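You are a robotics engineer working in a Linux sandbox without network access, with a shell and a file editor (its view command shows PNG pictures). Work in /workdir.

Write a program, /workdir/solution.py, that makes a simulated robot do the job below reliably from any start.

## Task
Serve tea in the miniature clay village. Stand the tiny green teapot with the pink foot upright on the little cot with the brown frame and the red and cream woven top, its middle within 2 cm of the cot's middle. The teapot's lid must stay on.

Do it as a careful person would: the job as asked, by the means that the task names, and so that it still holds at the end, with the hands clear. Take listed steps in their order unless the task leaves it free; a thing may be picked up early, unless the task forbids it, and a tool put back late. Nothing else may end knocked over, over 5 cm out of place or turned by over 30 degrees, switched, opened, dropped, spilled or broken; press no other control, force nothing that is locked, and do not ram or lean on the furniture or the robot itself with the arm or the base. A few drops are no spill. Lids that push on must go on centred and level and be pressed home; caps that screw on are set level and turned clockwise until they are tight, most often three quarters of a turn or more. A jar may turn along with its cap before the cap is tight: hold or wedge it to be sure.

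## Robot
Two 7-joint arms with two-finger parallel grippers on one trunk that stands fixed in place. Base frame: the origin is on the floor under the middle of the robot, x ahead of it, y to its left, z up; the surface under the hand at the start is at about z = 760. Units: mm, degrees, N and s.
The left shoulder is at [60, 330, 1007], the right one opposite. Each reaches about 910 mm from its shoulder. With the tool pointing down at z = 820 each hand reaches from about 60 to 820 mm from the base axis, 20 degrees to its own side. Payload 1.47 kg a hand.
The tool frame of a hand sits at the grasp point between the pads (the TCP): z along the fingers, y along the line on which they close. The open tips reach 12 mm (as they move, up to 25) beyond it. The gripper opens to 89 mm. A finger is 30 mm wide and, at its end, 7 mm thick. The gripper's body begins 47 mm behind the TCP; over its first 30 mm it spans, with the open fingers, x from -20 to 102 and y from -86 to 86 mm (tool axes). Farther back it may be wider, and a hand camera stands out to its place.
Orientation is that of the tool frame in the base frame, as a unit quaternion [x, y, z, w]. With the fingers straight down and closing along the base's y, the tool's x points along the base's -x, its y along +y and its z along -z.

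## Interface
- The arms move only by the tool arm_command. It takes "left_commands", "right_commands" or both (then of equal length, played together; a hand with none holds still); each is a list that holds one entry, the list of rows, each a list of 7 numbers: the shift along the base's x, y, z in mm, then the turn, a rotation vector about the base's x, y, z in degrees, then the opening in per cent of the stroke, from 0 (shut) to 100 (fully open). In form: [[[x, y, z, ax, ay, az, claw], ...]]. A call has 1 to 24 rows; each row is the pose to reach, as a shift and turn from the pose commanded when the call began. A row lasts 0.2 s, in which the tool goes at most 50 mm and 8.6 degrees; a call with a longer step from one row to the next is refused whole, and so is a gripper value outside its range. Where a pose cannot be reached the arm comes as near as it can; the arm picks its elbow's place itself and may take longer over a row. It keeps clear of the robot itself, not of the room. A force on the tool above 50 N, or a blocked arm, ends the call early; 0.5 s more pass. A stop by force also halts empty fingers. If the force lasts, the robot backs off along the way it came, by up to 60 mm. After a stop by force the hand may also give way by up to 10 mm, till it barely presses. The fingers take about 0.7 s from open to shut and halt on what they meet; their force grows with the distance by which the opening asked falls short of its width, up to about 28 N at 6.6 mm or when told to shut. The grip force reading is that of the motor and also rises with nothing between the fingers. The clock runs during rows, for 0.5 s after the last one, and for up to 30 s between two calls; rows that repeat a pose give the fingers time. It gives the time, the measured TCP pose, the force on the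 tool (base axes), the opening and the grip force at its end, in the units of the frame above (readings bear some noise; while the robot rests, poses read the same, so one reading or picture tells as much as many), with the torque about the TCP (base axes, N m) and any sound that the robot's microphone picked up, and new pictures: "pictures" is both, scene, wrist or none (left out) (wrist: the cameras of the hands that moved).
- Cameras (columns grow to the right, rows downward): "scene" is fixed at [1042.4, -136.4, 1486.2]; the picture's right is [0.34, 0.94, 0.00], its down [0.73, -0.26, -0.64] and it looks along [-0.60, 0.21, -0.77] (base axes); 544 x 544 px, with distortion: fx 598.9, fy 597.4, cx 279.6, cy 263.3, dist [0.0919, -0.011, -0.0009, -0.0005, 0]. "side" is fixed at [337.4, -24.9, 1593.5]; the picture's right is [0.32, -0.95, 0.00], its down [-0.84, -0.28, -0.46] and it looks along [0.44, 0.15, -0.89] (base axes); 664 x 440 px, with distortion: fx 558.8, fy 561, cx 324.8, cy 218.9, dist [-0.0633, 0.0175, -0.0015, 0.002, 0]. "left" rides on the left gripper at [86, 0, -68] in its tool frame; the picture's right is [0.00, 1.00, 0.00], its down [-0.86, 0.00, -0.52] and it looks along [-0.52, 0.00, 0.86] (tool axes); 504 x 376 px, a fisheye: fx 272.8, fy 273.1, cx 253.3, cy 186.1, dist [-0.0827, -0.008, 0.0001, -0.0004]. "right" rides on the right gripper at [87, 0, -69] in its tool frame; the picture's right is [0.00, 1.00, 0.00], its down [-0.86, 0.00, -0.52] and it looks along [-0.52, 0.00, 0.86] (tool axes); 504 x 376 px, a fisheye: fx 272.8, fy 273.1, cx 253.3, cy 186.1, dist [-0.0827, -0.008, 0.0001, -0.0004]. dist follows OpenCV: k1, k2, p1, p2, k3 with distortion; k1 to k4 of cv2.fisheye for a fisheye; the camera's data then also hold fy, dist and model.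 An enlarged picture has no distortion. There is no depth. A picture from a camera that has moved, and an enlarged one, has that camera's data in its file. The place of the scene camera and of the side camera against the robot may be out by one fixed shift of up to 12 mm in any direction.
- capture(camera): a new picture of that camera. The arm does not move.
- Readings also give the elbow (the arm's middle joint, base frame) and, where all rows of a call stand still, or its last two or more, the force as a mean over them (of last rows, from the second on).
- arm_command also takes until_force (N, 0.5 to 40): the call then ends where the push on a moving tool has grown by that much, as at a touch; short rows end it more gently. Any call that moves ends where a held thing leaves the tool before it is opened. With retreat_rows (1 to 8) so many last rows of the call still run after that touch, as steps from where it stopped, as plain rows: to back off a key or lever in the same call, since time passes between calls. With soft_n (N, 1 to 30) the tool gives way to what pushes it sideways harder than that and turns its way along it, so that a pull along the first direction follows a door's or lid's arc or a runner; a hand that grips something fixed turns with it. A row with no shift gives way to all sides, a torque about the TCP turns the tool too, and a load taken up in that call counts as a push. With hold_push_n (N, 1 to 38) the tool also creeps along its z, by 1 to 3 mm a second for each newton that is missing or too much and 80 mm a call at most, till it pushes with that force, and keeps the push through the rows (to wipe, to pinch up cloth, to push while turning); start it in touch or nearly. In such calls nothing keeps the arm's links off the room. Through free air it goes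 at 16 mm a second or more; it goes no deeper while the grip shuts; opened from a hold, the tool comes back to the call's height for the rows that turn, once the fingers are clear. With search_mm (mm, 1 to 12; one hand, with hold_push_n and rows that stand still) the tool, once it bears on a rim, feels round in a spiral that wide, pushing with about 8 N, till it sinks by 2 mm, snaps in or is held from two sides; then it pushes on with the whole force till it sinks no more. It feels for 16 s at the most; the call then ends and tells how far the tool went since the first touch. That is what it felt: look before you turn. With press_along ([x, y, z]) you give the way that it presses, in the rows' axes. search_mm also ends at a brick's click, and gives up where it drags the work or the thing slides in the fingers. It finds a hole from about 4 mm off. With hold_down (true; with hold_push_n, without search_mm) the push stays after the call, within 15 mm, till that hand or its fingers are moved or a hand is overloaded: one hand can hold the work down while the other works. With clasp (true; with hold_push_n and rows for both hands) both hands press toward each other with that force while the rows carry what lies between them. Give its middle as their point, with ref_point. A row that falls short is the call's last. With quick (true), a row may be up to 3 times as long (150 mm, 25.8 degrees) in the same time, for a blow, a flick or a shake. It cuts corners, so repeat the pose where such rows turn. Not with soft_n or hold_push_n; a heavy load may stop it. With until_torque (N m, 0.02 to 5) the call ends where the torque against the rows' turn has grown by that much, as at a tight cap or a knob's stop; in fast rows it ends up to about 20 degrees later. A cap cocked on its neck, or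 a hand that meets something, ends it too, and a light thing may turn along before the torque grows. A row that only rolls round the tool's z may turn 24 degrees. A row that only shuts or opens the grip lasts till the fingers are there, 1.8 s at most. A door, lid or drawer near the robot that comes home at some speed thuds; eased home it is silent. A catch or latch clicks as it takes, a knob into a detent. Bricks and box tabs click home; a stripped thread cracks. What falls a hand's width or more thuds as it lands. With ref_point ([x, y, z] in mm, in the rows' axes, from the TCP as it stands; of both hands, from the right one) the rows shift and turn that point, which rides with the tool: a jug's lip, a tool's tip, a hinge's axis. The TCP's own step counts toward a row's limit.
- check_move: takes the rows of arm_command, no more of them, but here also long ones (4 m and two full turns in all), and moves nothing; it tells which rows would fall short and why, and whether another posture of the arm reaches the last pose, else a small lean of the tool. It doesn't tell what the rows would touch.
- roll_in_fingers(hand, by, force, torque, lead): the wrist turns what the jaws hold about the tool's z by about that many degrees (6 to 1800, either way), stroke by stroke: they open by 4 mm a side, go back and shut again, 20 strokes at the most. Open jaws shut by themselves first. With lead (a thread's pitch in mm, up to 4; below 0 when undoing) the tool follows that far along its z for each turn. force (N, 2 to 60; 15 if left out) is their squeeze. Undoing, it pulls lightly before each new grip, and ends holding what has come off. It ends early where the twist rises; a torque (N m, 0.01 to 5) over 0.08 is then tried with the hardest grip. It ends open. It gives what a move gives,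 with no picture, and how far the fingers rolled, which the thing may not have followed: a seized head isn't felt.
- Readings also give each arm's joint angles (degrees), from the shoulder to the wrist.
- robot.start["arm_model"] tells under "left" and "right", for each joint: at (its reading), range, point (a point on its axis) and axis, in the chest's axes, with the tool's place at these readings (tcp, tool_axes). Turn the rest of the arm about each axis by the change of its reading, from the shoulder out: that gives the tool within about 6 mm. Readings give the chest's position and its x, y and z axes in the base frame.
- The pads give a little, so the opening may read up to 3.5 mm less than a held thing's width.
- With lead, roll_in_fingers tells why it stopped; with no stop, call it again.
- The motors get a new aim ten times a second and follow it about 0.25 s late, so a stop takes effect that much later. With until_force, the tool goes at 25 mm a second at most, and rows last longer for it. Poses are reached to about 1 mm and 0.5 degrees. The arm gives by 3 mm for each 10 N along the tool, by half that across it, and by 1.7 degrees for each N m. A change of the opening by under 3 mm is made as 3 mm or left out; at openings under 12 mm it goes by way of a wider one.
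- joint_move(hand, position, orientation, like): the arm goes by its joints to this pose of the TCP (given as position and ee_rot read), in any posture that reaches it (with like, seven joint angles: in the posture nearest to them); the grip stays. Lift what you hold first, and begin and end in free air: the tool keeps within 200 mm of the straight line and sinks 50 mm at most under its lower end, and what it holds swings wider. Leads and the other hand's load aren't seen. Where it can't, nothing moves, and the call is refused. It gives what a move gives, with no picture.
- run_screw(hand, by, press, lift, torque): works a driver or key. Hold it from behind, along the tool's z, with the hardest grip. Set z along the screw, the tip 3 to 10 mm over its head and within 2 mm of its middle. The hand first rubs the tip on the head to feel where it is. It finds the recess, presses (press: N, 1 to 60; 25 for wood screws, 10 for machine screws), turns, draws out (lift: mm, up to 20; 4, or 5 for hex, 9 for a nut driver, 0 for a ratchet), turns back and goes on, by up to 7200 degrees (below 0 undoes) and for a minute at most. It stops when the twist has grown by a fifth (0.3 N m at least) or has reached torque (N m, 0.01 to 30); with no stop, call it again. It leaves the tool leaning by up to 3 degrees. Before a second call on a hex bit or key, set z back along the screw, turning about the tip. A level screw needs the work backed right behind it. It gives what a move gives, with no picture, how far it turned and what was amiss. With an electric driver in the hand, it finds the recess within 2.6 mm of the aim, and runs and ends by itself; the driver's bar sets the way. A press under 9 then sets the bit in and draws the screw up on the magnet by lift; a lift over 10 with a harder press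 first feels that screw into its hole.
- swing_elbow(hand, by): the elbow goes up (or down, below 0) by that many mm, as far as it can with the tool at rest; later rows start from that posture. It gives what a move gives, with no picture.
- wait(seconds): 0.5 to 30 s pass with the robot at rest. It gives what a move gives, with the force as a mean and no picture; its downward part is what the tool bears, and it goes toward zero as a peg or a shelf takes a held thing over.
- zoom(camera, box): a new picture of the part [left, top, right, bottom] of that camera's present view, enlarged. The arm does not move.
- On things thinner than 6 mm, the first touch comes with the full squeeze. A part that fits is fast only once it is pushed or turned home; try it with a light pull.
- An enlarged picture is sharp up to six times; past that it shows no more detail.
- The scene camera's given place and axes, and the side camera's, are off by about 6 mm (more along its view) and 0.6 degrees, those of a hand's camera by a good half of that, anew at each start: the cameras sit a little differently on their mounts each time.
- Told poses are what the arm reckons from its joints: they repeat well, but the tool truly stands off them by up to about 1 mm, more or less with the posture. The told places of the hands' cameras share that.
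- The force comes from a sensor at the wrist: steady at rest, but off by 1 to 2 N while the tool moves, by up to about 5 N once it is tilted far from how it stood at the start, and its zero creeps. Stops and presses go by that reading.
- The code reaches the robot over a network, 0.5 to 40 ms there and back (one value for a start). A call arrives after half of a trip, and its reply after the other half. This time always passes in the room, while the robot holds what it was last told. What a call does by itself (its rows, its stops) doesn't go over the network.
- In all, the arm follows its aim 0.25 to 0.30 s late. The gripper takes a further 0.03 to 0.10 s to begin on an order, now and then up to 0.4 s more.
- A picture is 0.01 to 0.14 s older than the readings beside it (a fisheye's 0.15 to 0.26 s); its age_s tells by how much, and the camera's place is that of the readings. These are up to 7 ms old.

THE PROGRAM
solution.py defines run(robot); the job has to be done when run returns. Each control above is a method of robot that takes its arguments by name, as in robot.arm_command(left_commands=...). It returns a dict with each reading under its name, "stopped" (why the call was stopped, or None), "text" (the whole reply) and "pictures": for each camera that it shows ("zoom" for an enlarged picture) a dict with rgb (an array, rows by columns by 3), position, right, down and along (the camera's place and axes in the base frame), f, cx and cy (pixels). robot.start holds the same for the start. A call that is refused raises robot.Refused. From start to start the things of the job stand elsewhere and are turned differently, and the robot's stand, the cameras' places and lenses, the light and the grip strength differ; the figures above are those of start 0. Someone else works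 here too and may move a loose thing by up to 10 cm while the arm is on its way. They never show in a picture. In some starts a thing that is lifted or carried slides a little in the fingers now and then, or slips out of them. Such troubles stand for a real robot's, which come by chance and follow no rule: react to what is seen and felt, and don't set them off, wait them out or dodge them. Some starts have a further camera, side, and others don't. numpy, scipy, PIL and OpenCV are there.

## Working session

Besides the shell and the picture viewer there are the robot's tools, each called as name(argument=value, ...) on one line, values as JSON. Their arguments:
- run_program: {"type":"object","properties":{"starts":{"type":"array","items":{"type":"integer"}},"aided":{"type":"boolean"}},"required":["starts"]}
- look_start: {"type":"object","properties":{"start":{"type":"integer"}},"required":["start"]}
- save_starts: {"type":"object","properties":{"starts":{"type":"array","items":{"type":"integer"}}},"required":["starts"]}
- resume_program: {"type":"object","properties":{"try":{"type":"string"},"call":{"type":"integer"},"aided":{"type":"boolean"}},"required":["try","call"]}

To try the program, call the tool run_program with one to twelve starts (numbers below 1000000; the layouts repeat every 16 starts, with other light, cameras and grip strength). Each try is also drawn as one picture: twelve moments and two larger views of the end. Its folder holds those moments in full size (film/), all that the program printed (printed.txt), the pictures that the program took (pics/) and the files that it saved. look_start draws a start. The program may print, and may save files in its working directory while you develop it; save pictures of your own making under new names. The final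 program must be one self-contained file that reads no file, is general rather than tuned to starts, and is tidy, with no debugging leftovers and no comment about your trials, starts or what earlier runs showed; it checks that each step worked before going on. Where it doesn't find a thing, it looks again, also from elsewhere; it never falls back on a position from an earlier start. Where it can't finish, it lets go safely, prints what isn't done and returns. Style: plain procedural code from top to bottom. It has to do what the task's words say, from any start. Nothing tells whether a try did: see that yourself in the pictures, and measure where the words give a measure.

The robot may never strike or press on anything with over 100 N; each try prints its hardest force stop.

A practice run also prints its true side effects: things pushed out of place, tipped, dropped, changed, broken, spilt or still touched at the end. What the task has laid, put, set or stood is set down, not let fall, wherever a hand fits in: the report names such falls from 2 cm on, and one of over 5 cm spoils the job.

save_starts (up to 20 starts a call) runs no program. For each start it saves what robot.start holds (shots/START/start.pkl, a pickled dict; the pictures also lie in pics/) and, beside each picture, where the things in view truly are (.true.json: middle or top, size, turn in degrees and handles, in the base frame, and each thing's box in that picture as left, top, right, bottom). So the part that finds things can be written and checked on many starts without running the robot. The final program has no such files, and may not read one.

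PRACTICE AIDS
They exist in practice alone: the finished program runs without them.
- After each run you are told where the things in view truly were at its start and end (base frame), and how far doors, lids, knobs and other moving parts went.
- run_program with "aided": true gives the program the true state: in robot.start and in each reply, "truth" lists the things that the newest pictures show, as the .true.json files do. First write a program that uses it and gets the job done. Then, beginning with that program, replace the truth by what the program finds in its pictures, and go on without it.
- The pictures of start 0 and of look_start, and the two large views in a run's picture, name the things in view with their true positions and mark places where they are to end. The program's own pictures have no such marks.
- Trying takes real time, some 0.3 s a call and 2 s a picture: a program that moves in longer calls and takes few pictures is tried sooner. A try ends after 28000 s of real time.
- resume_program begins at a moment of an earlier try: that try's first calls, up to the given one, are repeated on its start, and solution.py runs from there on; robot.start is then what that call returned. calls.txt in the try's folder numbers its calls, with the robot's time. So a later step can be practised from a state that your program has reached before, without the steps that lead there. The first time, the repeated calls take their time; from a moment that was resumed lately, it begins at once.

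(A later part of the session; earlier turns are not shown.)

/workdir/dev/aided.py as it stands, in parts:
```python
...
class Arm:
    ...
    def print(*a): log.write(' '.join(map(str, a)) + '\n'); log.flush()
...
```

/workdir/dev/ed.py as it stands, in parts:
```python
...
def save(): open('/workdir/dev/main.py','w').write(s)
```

run_program(starts=[1212,1229,1246,1263,50010,314156,271821,777774,999999,123466,86420,400006])

```text
start 1212: the program ran to its end; ended at 71 s after 55 calls; force stops 0; side effects: none; picture: runs/025_start1212/film.png
truly, at the start (base frame, mm): clay teapot middle [754.0, -68.0, 771.0], turned -86.0 degrees; clay cot top [630.0, 82.0, 775.0], turned -90.0 degrees; clay charpai cot middle [630.0, 82.0, 770.0], turned -90.0 degrees; orange clay figurine middle [712.0, -183.0, 779.0], turned -90.0 degrees; clay ox middle [739.0, -177.0, 787.0], turned -90.0 degrees; clay teapot lid middle [753.0, -66.0, 786.0], turned -86.0 degrees; clay teacup with pressed-on saucer middle [712.0, -304.0, 769.0], turned -78.0 degrees; clay watermelon half middle [780.0, -186.0, 800.0], turned -90.0 degrees; clay watermelon half middle [783.0, -176.0, 800.0], turned -90.0 degrees; clay watermelon middle [784.0, -198.0, 804.0], turned -90.0 degrees; clay strawberry middle [798.0, -179.0, 801.0], turned -90.0 degrees; clay teacup with pressed-on saucer middle [715.0, -336.0, 769.0], turned -128.0 degrees; small wooden tray middle [715.0, -335.0, 764.0], turned -90.0 degrees; clay fruit cart middle [796.0, -189.0, 780.0], turned -90.0 degrees; clay apple middle [805.0, -187.0, 802.0], turned -90.0 degrees; clay orange middle [809.0, -178.0, 803.0], turned -90.0 degrees
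truly, at the end (base frame, mm): clay teapot middle [632.0, 82.0, 787.0], turned -83.0 degrees; clay cot top [630.0, 82.0, 775.0], turned -90.0 degrees; clay teapot lid middle [632.0, 84.0, 801.0], turned -83.0 degrees; clay charpai cot middle [630.0, 82.0, 770.0], turned -90.0 degrees; pea of soft clay middle [792.0, 186.0, 772.0]; white work tile middle [775.0, 260.0, 763.0], turned -90.0 degrees; pea of soft clay middle [793.0, 251.0, 771.0]; soft clay ball middle [824.0, 211.0, 779.0]; orange clay figurine middle [712.0, -183.0, 779.0], turned -90.0 degrees; pink clay figurine middle [862.0, 50.0, 783.0], turned -90.0 degrees; soft clay ball middle [840.0, 260.0, 778.0]; blue clay figurine middle [835.0, -16.0, 782.0], turned -90.0 degrees; pea of soft clay middle [779.0, 334.0, 772.0]; clay teacup with pressed-on saucer middle [712.0, -304.0, 769.0], turned -78.0 degrees; clay ox middle [739.0, -177.0, 787.0], turned -90.0 degrees; clay doll middle [843.0, -33.0, 784.0], turned -90.0 degrees
truly, parts that move: clay house door turns from 0 (shut) to 100 (open) degrees: 38 at the start, 38 to 38 on the way, 38 at the end
The teapot stands on the cot with its lid on.

start 1229: the program ran to its end; ended at 75 s after 58 calls; force stops 0; side effects: none; picture: runs/025_start1229/film.png
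truly, at the start (base frame, mm): clay teapot middle [804.0, -68.0, 771.0], turned -86.0 degrees; clay cot top [564.0, 0.0, 775.0], turned -90.0 degrees; clay charpai cot middle [564.0, 0.0, 770.0], turned -90.0 degrees
truly, at the end (base frame, mm): clay teapot middle [565.0, -2.0, 787.0], turned -94.0 degrees; clay cot top [564.0, 0.0, 775.0], turned -90.0 degrees; clay teapot lid middle [565.0, 0.0, 801.0], turned -94.0 degrees; clay charpai cot middle [564.0, 0.0, 770.0], turned -90.0 degrees; orange clay figurine middle [762.0, -183.0, 779.0], turned -90.0 degrees; clay teacup with pressed-on saucer middle [762.0, -304.0, 769.0], turned -78.0 degrees; clay ox middle [789.0, -177.0, 787.0], turned -90.0 degrees; clay teacup with pressed-on saucer middle [765.0, -336.0, 769.0], turned -128.0 degrees; small wooden tray middle [765.0, -335.0, 764.0], turned -90.0 degrees; clay teacup with pressed-on saucer middle [762.0, -368.0, 770.0], turned -70.0 degrees; pea of soft clay middle [842.0, 186.0, 772.0]; clay watermelon half middle [830.0, -186.0, 800.0], turned -90.0 degrees; clay watermelon middle [834.0, -198.0, 804.0], turned -90.0 degrees; clay watermelon half middle [833.0, -176.0, 800.0], turned -90.0 degrees; blue clay figurine middle [885.0, -16.0, 782.0], turned -90.0 degrees; clay strawberry middle [848.0, -179.0, 801.0], turned -90.0 degrees
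truly, parts that move: clay house door turns from 0 (shut) to 100 (open) degrees: 38 at the start, 38 to 38 on the way, 38 at the end
The teapot stands on the cot with its lid on.

start 1246: the program ran to its end; ended at 66 s after 52 calls; force stops 0; side effects: none; picture: runs/025_start1246/film.png
truly, at the start (base frame, mm): clay teapot middle [804.0, -18.0, 771.0], turned -86.0 degrees; clay cot top [680.0, -57.0, 775.0], turned -90.0 degrees; clay charpai cot middle [680.0, -57.0, 770.0], turned -90.0 degrees; clay teacup with pressed-on saucer middle [762.0, -254.0, 769.0], turned -78.0 degrees; clay teacup with pressed-on saucer middle [765.0, -286.0, 769.0], turned -128.0 degrees; clay teacup with pressed-on saucer middle [762.0, -318.0, 770.0], turned -70.0 degrees; small wooden tray middle [765.0, -285.0, 764.0], turned -90.0 degrees; orange clay figurine middle [762.0, -133.0, 779.0], turned -90.0 degrees; clay plate middle [757.0, -418.0, 769.0], turned -90.0 degrees; clay ox middle [789.0, -127.0, 787.0], turned -90.0 degrees; clay plate middle [757.0, -452.0, 769.0], turned -90.0 degrees; clay cooking stove middle [793.0, -412.0, 774.0], turned -82.0 degrees; clay watermelon middle [834.0, -148.0, 804.0], turned -90.0 degrees; clay watermelon half middle [830.0, -136.0, 800.0], turned -90.0 degrees; clay watermelon half middle [833.0, -126.0, 800.0], turned -90.0 degrees; clay flatbread middle [759.0, -490.0, 769.0], turned -90.0 degrees
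truly, at the end (base frame, mm): clay teapot middle [684.0, -57.0, 787.0], turned -90.0 degrees; clay cot top [680.0, -57.0, 775.0], turned -90.0 degrees; clay teapot lid middle [684.0, -55.0, 801.0], turned -90.0 degrees; clay charpai cot middle [680.0, -57.0, 770.0], turned -90.0 degrees; orange clay figurine middle [762.0, -133.0, 779.0], turned -90.0 degrees; clay ox middle [789.0, -127.0, 787.0], turned -90.0 degrees; clay watermelon half middle [833.0, -126.0, 800.0], turned -90.0 degrees; clay watermelon half middle [830.0, -136.0, 800.0], turned -90.0 degrees; clay watermelon middle [834.0, -148.0, 804.0], turned -90.0 degrees; clay strawberry middle [848.0, -129.0, 801.0], turned -90.0 degrees; clay fruit cart middle [846.0, -139.0, 780.0], turned -90.0 degrees; clay orange middle [859.0, -128.0, 803.0], turned -90.0 degrees; blue clay figurine middle [885.0, 34.0, 782.0], turned -90.0 degrees; clay doll middle [894.0, 17.0, 784.0], turned -90.0 degrees; clay house door middle [900.0, -53.0, 773.0], turned to 38.0 degrees (shut 0.0, open 100.0); clay log house middle [904.0, -51.0, 797.0], turned -90.0 degrees
truly, parts that move: clay house door turns from 0 (shut) to 100 (open) degrees: 38 at the start, 38 to 38 on the way, 38 at the end
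The teapot stands on the cot with its lid on.

start 1263: the program ran to its end; ended at 75 s after 61 calls; force stops 0; side effects: none; picture: runs/025_start1263/film.png
truly, at the start (base frame, mm): clay teapot middle [804.0, -18.0, 771.0], turned -86.0 degrees; clay cot top [508.0, 50.0, 775.0], turned -90.0 degrees; clay charpai cot middle [508.0, 50.0, 770.0], turned -90.0 degrees; orange clay figurine middle [762.0, -133.0, 779.0], turned -90.0 degrees
truly, at the end (base frame, mm): clay teapot middle [509.0, 49.0, 787.0], turned -94.0 degrees; clay cot top [508.0, 50.0, 775.0], turned -90.0 degrees; clay teapot lid middle [509.0, 52.0, 801.0], turned -94.0 degrees; clay charpai cot middle [508.0, 50.0, 770.0], turned -90.0 degrees; clay teacup with pressed-on saucer middle [762.0, -254.0, 769.0], turned -78.0 degrees; clay teacup with pressed-on saucer middle [765.0, -286.0, 769.0], turned -128.0 degrees; orange clay figurine middle [762.0, -133.0, 779.0], turned -90.0 degrees; clay teacup with pressed-on saucer middle [762.0, -318.0, 770.0], turned -70.0 degrees; small wooden tray middle [765.0, -285.0, 764.0], turned -90.0 degrees; clay ox middle [789.0, -127.0, 787.0], turned -90.0 degrees; clay watermelon middle [834.0, -148.0, 804.0], turned -90.0 degrees; clay plate middle [757.0, -418.0, 769.0], turned -90.0 degrees; clay watermelon half middle [830.0, -136.0, 800.0], turned -90.0 degrees; clay watermelon half middle [833.0, -126.0, 800.0], turned -90.0 degrees; clay strawberry middle [848.0, -129.0, 801.0], turned -90.0 degrees; clay cooking stove middle [793.0, -412.0, 774.0], turned -82.0 degrees
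truly, parts that move: clay house door turns from 0 (shut) to 100 (open) degrees: 38 at the start, 38 to 38 on the way, 38 at the end
The teapot stands on the cot with its lid on.

start 50010: the program ran to its end; ended at 75 s after 58 calls; force stops 0; side effects: none; picture: runs/025_start50010/film.png
truly, at the start (base frame, mm): clay teapot middle [854.0, -68.0, 771.0], turned -86.0 degrees; clay cot top [730.0, 143.0, 775.0], turned -90.0 degrees; orange clay figurine middle [812.0, -183.0, 779.0], turned -90.0 degrees; clay charpai cot middle [730.0, 143.0, 770.0], turned -90.0 degrees; clay ox middle [839.0, -177.0, 787.0], turned -90.0 degrees
truly, at the end (base frame, mm): clay teapot middle [731.0, 139.0, 787.0], turned -78.0 degrees; clay cot top [730.0, 143.0, 775.0], turned -90.0 degrees; clay teapot lid middle [730.0, 141.0, 801.0], turned -77.0 degrees; clay charpai cot middle [730.0, 143.0, 770.0], turned -90.0 degrees; pea of soft clay middle [892.0, 186.0, 772.0]; blue clay figurine middle [935.0, -16.0, 782.0], turned -90.0 degrees; soft clay ball middle [924.0, 210.0, 779.0]; white work tile middle [875.0, 260.0, 763.0], turned -90.0 degrees; pea of soft clay middle [893.0, 251.0, 771.0]; pink clay figurine middle [962.0, 50.0, 783.0], turned -90.0 degrees; clay doll middle [943.0, -33.0, 784.0], turned -90.0 degrees; soft clay ball middle [940.0, 260.0, 778.0]; clay rose middle [981.0, 17.0, 776.0], turned -90.0 degrees; orange clay figurine middle [812.0, -183.0, 779.0], turned -90.0 degrees; clay ox middle [839.0, -177.0, 787.0], turned -90.0 degrees; yellow clay bench middle [993.0, 9.0, 783.0], turned -90.0 degrees
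truly, parts that move: clay house door turns from 0 (shut) to 100 (open) degrees: 38 at the start, 38 to 38 on the way, 38 at the end
The teapot stands on the cot with its lid on.

start 314156: the program ran to its end; ended at 71 s after 55 calls; force stops 0; side effects: none; picture: runs/025_start314156/film.png
truly, at the start (base frame, mm): clay teapot middle [754.0, -68.0, 771.0], turned -86.0 degrees; clay cot top [630.0, 82.0, 775.0], turned -90.0 degrees; orange clay figurine middle [712.0, -183.0, 779.0], turned -90.0 degrees; clay ox middle [739.0, -177.0, 787.0], turned -90.0 degrees; clay watermelon half middle [780.0, -186.0, 800.0], turned -90.0 degrees; clay watermelon middle [784.0, -198.0, 804.0], turned -90.0 degrees; clay watermelon half middle [783.0, -176.0, 800.0], turned -90.0 degrees; clay teacup with pressed-on saucer middle [712.0, -304.0, 769.0], turned -78.0 degrees; clay strawberry middle [798.0, -179.0, 801.0], turned -90.0 degrees; clay fruit cart middle [796.0, -189.0, 780.0], turned -90.0 degrees; clay teapot lid middle [753.0, -66.0, 786.0], turned -86.0 degrees; clay teacup with pressed-on saucer middle [715.0, -336.0, 769.0], turned -128.0 degrees; clay orange middle [809.0, -178.0, 803.0], turned -90.0 degrees; small wooden tray middle [715.0, -335.0, 764.0], turned -90.0 degrees; clay teacup with pressed-on saucer middle [712.0, -368.0, 770.0], turned -70.0 degrees; clay balloon seller figurine middle [844.0, -188.0, 807.0], turned -90.0 degrees
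truly, at the end (base frame, mm): clay teapot middle [632.0, 81.0, 787.0], turned -80.0 degrees; clay cot top [630.0, 82.0, 775.0], turned -90.0 degrees; clay teapot lid middle [631.0, 84.0, 801.0], turned -80.0 degrees; clay charpai cot middle [630.0, 82.0, 770.0], turned -90.0 degrees; pea of soft clay middle [792.0, 186.0, 772.0]; white work tile middle [775.0, 260.0, 763.0], turned -90.0 degrees; pea of soft clay middle [793.0, 251.0, 771.0]; soft clay ball middle [824.0, 211.0, 779.0]; orange clay figurine middle [712.0, -183.0, 779.0], turned -90.0 degrees; pink clay figurine middle [862.0, 50.0, 783.0], turned -90.0 degrees; blue clay figurine middle [835.0, -16.0, 782.0], turned -90.0 degrees; soft clay ball middle [840.0, 260.0, 778.0]; clay teacup with pressed-on saucer middle [712.0, -304.0, 769.0], turned -78.0 degrees; clay ox middle [739.0, -177.0, 787.0], turned -90.0 degrees; clay doll middle [843.0, -33.0, 784.0], turned -90.0 degrees; clay teacup with pressed-on saucer middle [715.0, -336.0, 769.0], turned -128.0 degrees
truly, parts that move: fern frond turns from 0 (shut) to 30 (open) degrees: -0.1 at the start, -0.1 to -0.1 on the way, -0.1 at the end; clay house door turns from 0 (shut) to 100 (open) degrees: 38 at the start, 38 to 38 on the way, 38 at the end
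The teapot stands on the cot with its lid on.

start 271821: the program ran to its end; ended at 73 s after 58 calls; force stops 0; side effects: none; picture: runs/025_start271821/film.png
truly, at the start (base frame, mm): clay teapot middle [804.0, -68.0, 771.0], turned -86.0 degrees; clay cot top [564.0, 0.0, 775.0], turned -90.0 degrees; clay charpai cot middle [564.0, 0.0, 770.0], turned -90.0 degrees
truly, at the end (base frame, mm): clay teapot middle [568.0, 1.0, 787.0], turned -94.0 degrees; clay cot top [564.0, 0.0, 775.0], turned -90.0 degrees; clay teapot lid middle [568.0, 3.0, 801.0], turned -94.0 degrees; clay charpai cot middle [564.0, 0.0, 770.0], turned -90.0 degrees; orange clay figurine middle [762.0, -183.0, 779.0], turned -90.0 degrees; clay teacup with pressed-on saucer middle [762.0, -304.0, 769.0], turned -78.0 degrees; clay ox middle [789.0, -177.0, 787.0], turned -90.0 degrees; clay teacup with pressed-on saucer middle [765.0, -336.0, 769.0], turned -128.0 degrees; small wooden tray middle [765.0, -335.0, 764.0], turned -90.0 degrees; pea of soft clay middle [842.0, 186.0, 772.0]; clay teacup with pressed-on saucer middle [762.0, -368.0, 770.0], turned -70.0 degrees; clay watermelon half middle [830.0, -186.0, 800.0], turned -90.0 degrees; clay watermelon middle [834.0, -198.0, 804.0], turned -90.0 degrees; clay watermelon half middle [833.0, -176.0, 800.0], turned -90.0 degrees; blue clay figurine middle [885.0, -16.0, 782.0], turned -90.0 degrees; clay strawberry middle [848.0, -179.0, 801.0], turned -90.0 degrees
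truly, parts that move: clay house door turns from 0 (shut) to 100 (open) degrees: 38 at the start, 38 to 38 on the way, 38 at the end
The teapot stands on the cot with its lid on.

start 777774: the program ran to its end; ended at 68 s after 52 calls; force stops 0; side effects: none; picture: runs/025_start777774/film.png
truly, at the start (base frame, mm): clay teapot middle [804.0, -18.0, 771.0], turned -86.0 degrees; clay cot top [680.0, -57.0, 775.0], turned -90.0 degrees; clay charpai cot middle [680.0, -57.0, 770.0], turned -90.0 degrees; pea of soft clay middle [842.0, 236.0, 772.0]; white work tile middle [825.0, 310.0, 763.0], turned -90.0 degrees; pea of soft clay middle [843.0, 301.0, 771.0]; pea of soft clay middle [829.0, 384.0, 772.0]; clay teapot lid middle [803.0, -16.0, 786.0], turned -86.0 degrees; soft clay ball middle [874.0, 260.0, 779.0]; orange clay figurine middle [762.0, -133.0, 779.0], turned -90.0 degrees
truly, at the end (base frame, mm): clay teapot middle [682.0, -56.0, 787.0], turned -90.0 degrees; clay cot top [680.0, -57.0, 775.0], turned -90.0 degrees; clay teapot lid middle [682.0, -54.0, 801.0], turned -90.0 degrees; clay charpai cot middle [680.0, -57.0, 770.0], turned -90.0 degrees; orange clay figurine middle [762.0, -133.0, 779.0], turned -90.0 degrees; clay ox middle [789.0, -127.0, 787.0], turned -90.0 degrees; clay watermelon half middle [833.0, -126.0, 800.0], turned -90.0 degrees; clay watermelon half middle [830.0, -136.0, 800.0], turned -90.0 degrees; clay watermelon middle [834.0, -148.0, 804.0], turned -90.0 degrees; clay strawberry middle [848.0, -129.0, 801.0], turned -90.0 degrees; clay fruit cart middle [846.0, -139.0, 780.0], turned -90.0 degrees; clay orange middle [859.0, -128.0, 803.0], turned -90.0 degrees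; blue clay figurine middle [885.0, 34.0, 782.0], turned -90.0 degrees; clay apple middle [855.0, -137.0, 802.0], turned -90.0 degrees; clay doll middle [894.0, 17.0, 784.0], turned -90.0 degrees; clay house door middle [900.0, -53.0, 773.0], turned to 38.0 degrees (shut 0.0, open 100.0)
truly, parts that move: clay house door turns from 0 (shut) to 100 (open) degrees: 38 at the start, 38 to 38 on the way, 38 at the end
The teapot stands on the cot with its lid on.

start 999999: the program ran to its end; ended at 76 s after 61 calls; force stops 0; side effects: none; picture: runs/025_start999999/film.png
truly, at the start (base frame, mm): clay teapot middle [804.0, -18.0, 771.0], turned -86.0 degrees; clay cot top [508.0, 50.0, 775.0], turned -90.0 degrees; clay charpai cot middle [508.0, 50.0, 770.0], turned -90.0 degrees; orange clay figurine middle [762.0, -133.0, 779.0], turned -90.0 degrees; clay ox middle [789.0, -126.0, 787.0], turned -90.0 degrees; clay teacup with pressed-on saucer middle [762.0, -254.0, 769.0], turned -78.0 degrees; clay teacup with pressed-on saucer middle [765.0, -286.0, 769.0], turned -128.0 degrees; small wooden tray middle [765.0, -285.0, 764.0], turned -90.0 degrees; clay watermelon half middle [830.0, -136.0, 800.0], turned -90.0 degrees; clay teacup with pressed-on saucer middle [762.0, -318.0, 770.0], turned -70.0 degrees; clay teapot lid middle [803.0, -15.0, 786.0], turned -86.0 degrees; clay watermelon half middle [833.0, -126.0, 800.0], turned -90.0 degrees; clay watermelon middle [834.0, -147.0, 804.0], turned -90.0 degrees
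truly, at the end (base frame, mm): clay teapot middle [510.0, 45.0, 787.0], turned -91.0 degrees; clay cot top [508.0, 50.0, 775.0], turned -90.0 degrees; clay teapot lid middle [510.0, 48.0, 801.0], turned -91.0 degrees; clay charpai cot middle [508.0, 50.0, 770.0], turned -90.0 degrees; clay teacup with pressed-on saucer middle [762.0, -254.0, 769.0], turned -78.0 degrees; clay teacup with pressed-on saucer middle [765.0, -286.0, 769.0], turned -128.0 degrees; orange clay figurine middle [762.0, -133.0, 779.0], turned -90.0 degrees; clay teacup with pressed-on saucer middle [762.0, -318.0, 770.0], turned -70.0 degrees; small wooden tray middle [765.0, -285.0, 764.0], turned -90.0 degrees; clay ox middle [789.0, -126.0, 787.0], turned -90.0 degrees; clay watermelon middle [834.0, -147.0, 804.0], turned -90.0 degrees; clay plate middle [757.0, -418.0, 769.0], turned -90.0 degrees; clay watermelon half middle [830.0, -136.0, 800.0], turned -90.0 degrees; clay watermelon half middle [833.0, -126.0, 800.0], turned -90.0 degrees; clay strawberry middle [848.0, -128.0, 801.0], turned -90.0 degrees; clay cooking stove middle [793.0, -412.0, 774.0], turned -82.0 degrees
truly, parts that move: clay house door turns from 0 (shut) to 100 (open) degrees: 38 at the start, 38 to 38 on the way, 38 at the end
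The teapot stands on the cot with its lid on.

start 123466: the program ran to its end; ended at 73 s after 58 calls; force stops 0; side effects: none; picture: runs/025_start123466/film.png
truly, at the start (base frame, mm): clay teapot middle [854.0, -68.0, 771.0], turned -86.0 degrees; clay cot top [730.0, 143.0, 775.0], turned -90.0 degrees; clay charpai cot middle [730.0, 143.0, 770.0], turned -90.0 degrees
truly, at the end (base frame, mm): clay teapot middle [733.0, 139.0, 787.0], turned -86.0 degrees; clay cot top [730.0, 143.0, 775.0], turned -90.0 degrees; clay teapot lid middle [732.0, 141.0, 801.0], turned -85.0 degrees; clay charpai cot middle [730.0, 143.0, 770.0], turned -90.0 degrees; pea of soft clay middle [892.0, 186.0, 772.0]; blue clay figurine middle [935.0, -16.0, 782.0], turned -90.0 degrees; soft clay ball middle [924.0, 210.0, 779.0]; white work tile middle [875.0, 260.0, 763.0], turned -90.0 degrees; pink clay figurine middle [962.0, 50.0, 783.0], turned -90.0 degrees; clay doll middle [943.0, -33.0, 784.0], turned -90.0 degrees; clay rose middle [981.0, 17.0, 776.0], turned -90.0 degrees; soft clay ball middle [940.0, 260.0, 778.0]; orange clay figurine middle [812.0, -183.0, 779.0], turned -90.0 degrees; clay ox middle [839.0, -177.0, 787.0], turned -90.0 degrees; yellow clay bench middle [993.0, 9.0, 783.0], turned -90.0 degrees; pea of soft clay middle [879.0, 334.0, 772.0]
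truly, parts that move: clay house door turns from 0 (shut) to 100 (open) degrees: 38 at the start, 38 to 38 on the way, 38 at the end
The teapot stands on the cot with its lid on.

start 86420: the program ran to its end; ended at 68 s after 52 calls; force stops 0; side effects: none; picture: runs/025_start86420/film.png
truly, at the start (base frame, mm): clay teapot middle [804.0, -18.0, 771.0], turned -86.0 degrees; clay cot top [680.0, -7.0, 775.0], turned -90.0 degrees; clay charpai cot middle [680.0, -7.0, 770.0], turned -90.0 degrees; orange clay figurine middle [762.0, -133.0, 779.0], turned -90.0 degrees; clay teacup with pressed-on saucer middle [762.0, -254.0, 769.0], turned -78.0 degrees; clay ox middle [789.0, -127.0, 787.0], turned -90.0 degrees; clay teacup with pressed-on saucer middle [765.0, -286.0, 769.0], turned -128.0 degrees; small wooden tray middle [765.0, -285.0, 764.0], turned -90.0 degrees; clay teacup with pressed-on saucer middle [762.0, -318.0, 770.0], turned -70.0 degrees
truly, at the end (base frame, mm): clay teapot middle [678.0, -7.0, 787.0], turned -90.0 degrees; clay cot top [680.0, -7.0, 775.0], turned -90.0 degrees; clay teapot lid middle [678.0, -5.0, 801.0], turned -90.0 degrees; clay charpai cot middle [680.0, -7.0, 770.0], turned -90.0 degrees; orange clay figurine middle [762.0, -133.0, 779.0], turned -90.0 degrees; clay ox middle [789.0, -127.0, 787.0], turned -90.0 degrees; blue clay figurine middle [885.0, 34.0, 782.0], turned -90.0 degrees; clay watermelon half middle [833.0, -126.0, 800.0], turned -90.0 degrees; clay doll middle [894.0, 17.0, 784.0], turned -90.0 degrees; clay watermelon half middle [830.0, -136.0, 800.0], turned -90.0 degrees; clay strawberry middle [848.0, -129.0, 801.0], turned -90.0 degrees; clay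 watermelon middle [834.0, -148.0, 804.0], turned -90.0 degrees; clay fruit cart middle [846.0, -139.0, 780.0], turned -90.0 degrees; clay orange middle [859.0, -128.0, 803.0], turned -90.0 degrees; clay apple middle [855.0, -137.0, 802.0], turned -90.0 degrees; pink clay figurine middle [912.0, 100.0, 783.0], turned -90.0 degrees
truly, parts that move: clay house door turns from 0 (shut) to 100 (open) degrees: 38 at the start, 38 to 38 on the way, 38 at the end
The teapot stands on the cot with its lid on.

start 400006: the program ran to its end; ended at 87 s after 77 calls; force stops 0; side effects: none; picture: runs/025_start400006/film.png
truly, at the start (base frame, mm): clay teapot middle [804.0, 32.0, 771.0], turned -86.0 degrees; clay cot top [680.0, 294.0, 775.0], turned -90.0 degrees; clay charpai cot middle [680.0, 294.0, 770.0], turned -90.0 degrees; white work tile middle [825.0, 360.0, 763.0], turned -90.0 degrees; pea of soft clay middle [829.0, 434.0, 772.0]; pea of soft clay middle [842.0, 286.0, 772.0]; acrylic roller middle [835.0, 500.0, 772.0], turned 0.0 degrees; sanding block middle [715.0, 660.0, 771.0], turned -78.0 degrees
truly, at the end (base frame, mm): clay teapot middle [682.0, 292.0, 787.0], turned -67.0 degrees; clay cot top [680.0, 294.0, 775.0], turned -90.0 degrees; clay teapot lid middle [681.0, 294.0, 801.0], turned -67.0 degrees; clay charpai cot middle [680.0, 294.0, 770.0], turned -90.0 degrees; white work tile middle [825.0, 360.0, 763.0], turned -90.0 degrees; pea of soft clay middle [843.0, 351.0, 771.0]; pea of soft clay middle [842.0, 286.0, 772.0]; pea of soft clay middle [829.0, 434.0, 772.0]; soft clay ball middle [874.0, 310.0, 779.0]; soft clay ball middle [890.0, 360.0, 778.0]; soft clay slab middle [875.0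, 415.0, 771.0]; acrylic roller middle [835.0, 500.0, 772.0], turned 0.0 degrees; large ball stylus middle [821.0, 552.0, 764.0], turned -2.0 degrees; clay teacup with pressed-on saucer middle [762.0, -268.0, 770.0], turned -70.0 degrees; clay teacup with pressed-on saucer middle [762.0, -204.0, 769.0], turned -78.0 degrees; clay teacup with pressed-on saucer middle [765.0, -236.0, 769.0], turned -128.0 degrees
truly, parts that move: clay house door turns from 0 (shut) to 100 (open) degrees: 38 at the start, 38 to 38 on the way, 38 at the end
The teapot stands on the cot with its lid on.
```

View /workdir/runs/024_start1110/film.png

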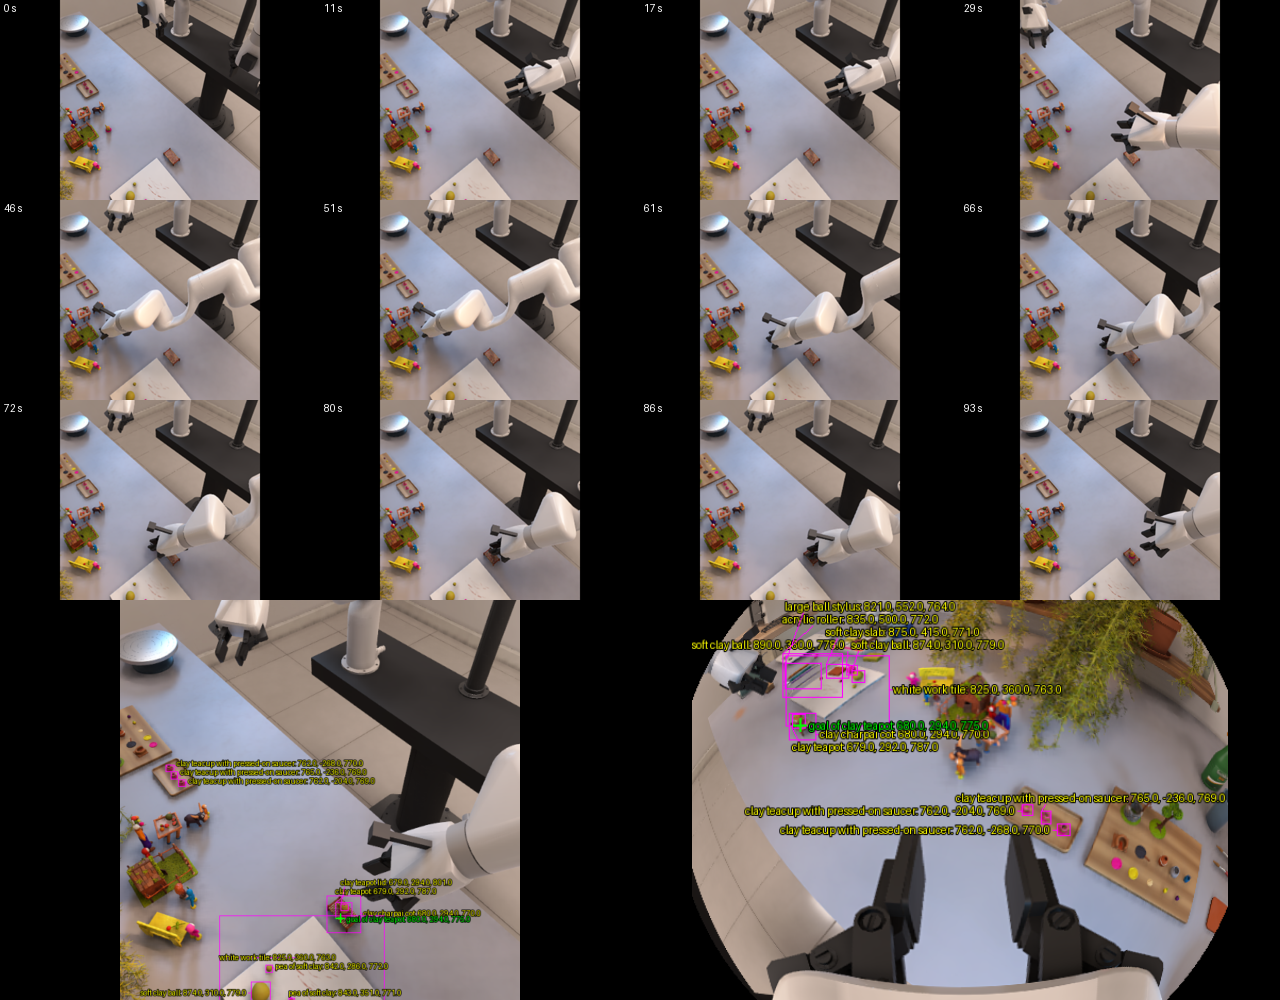

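```bash
cd /workdir && md5sum solution.py runs/024_start1008/solution.py runs/025_start400006/solution.py && cat runs/02[45]_start*/printed.txt | sort | uniq -c && python3 - <<'EOF'
import glob
from PIL import Image, ImageDraw
ds=sorted(glob.glob('runs/02[45]_start*'))
sheet=Image.new('RGB',(6*230,4*230))
for k,d in enumerate(ds):
    im=Image.open(sorted(glob.glob(d+'/pics/*_zoom.png'))[-1]).convert('RGB')
    w,h=im.size
    im=im.crop((w//8,h//8,w-w//8,h-h//8)).resize((230,230))
    ImageDraw.Draw(im).text((4,4),d.split('start')[1],fill=(255,255,0))
    sheet.paste(im,(230*(k%6),230*(k//6)))
sheet.save('dev/ends.png'); print(len(ds))
EOF
```

```text
ef63f06f2f8bc9256f36952d8426c8a1  solution.py
ef63f06f2f8bc9256f36952d8426c8a1  runs/024_start1008/solution.py
ef63f06f2f8bc9256f36952d8426c8a1  runs/025_start400006/solution.py
     24 The teapot stands on the cot with its lid on.
24
```

View /workdir/dev/ends.png

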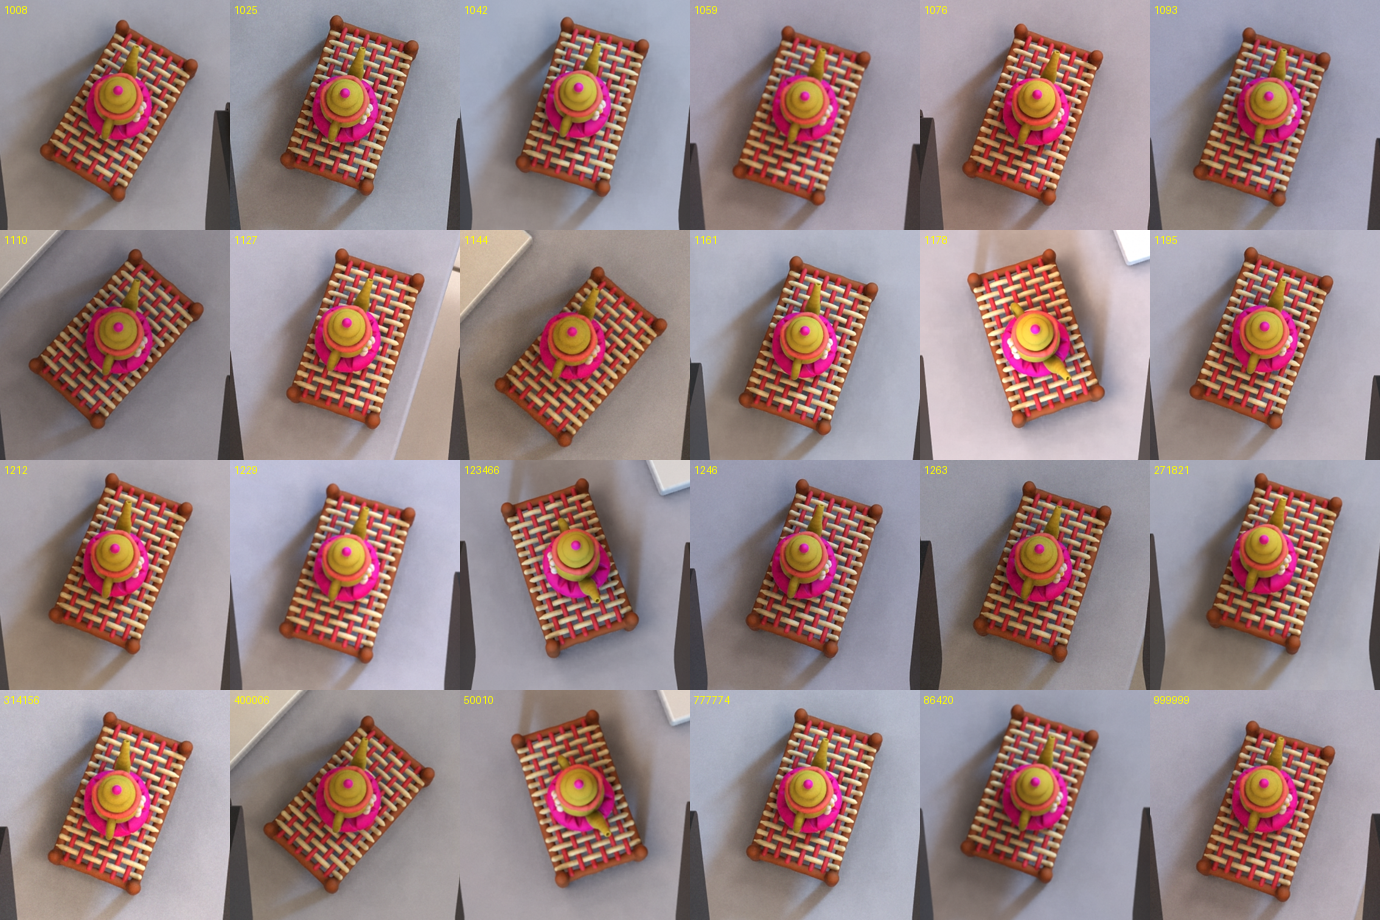

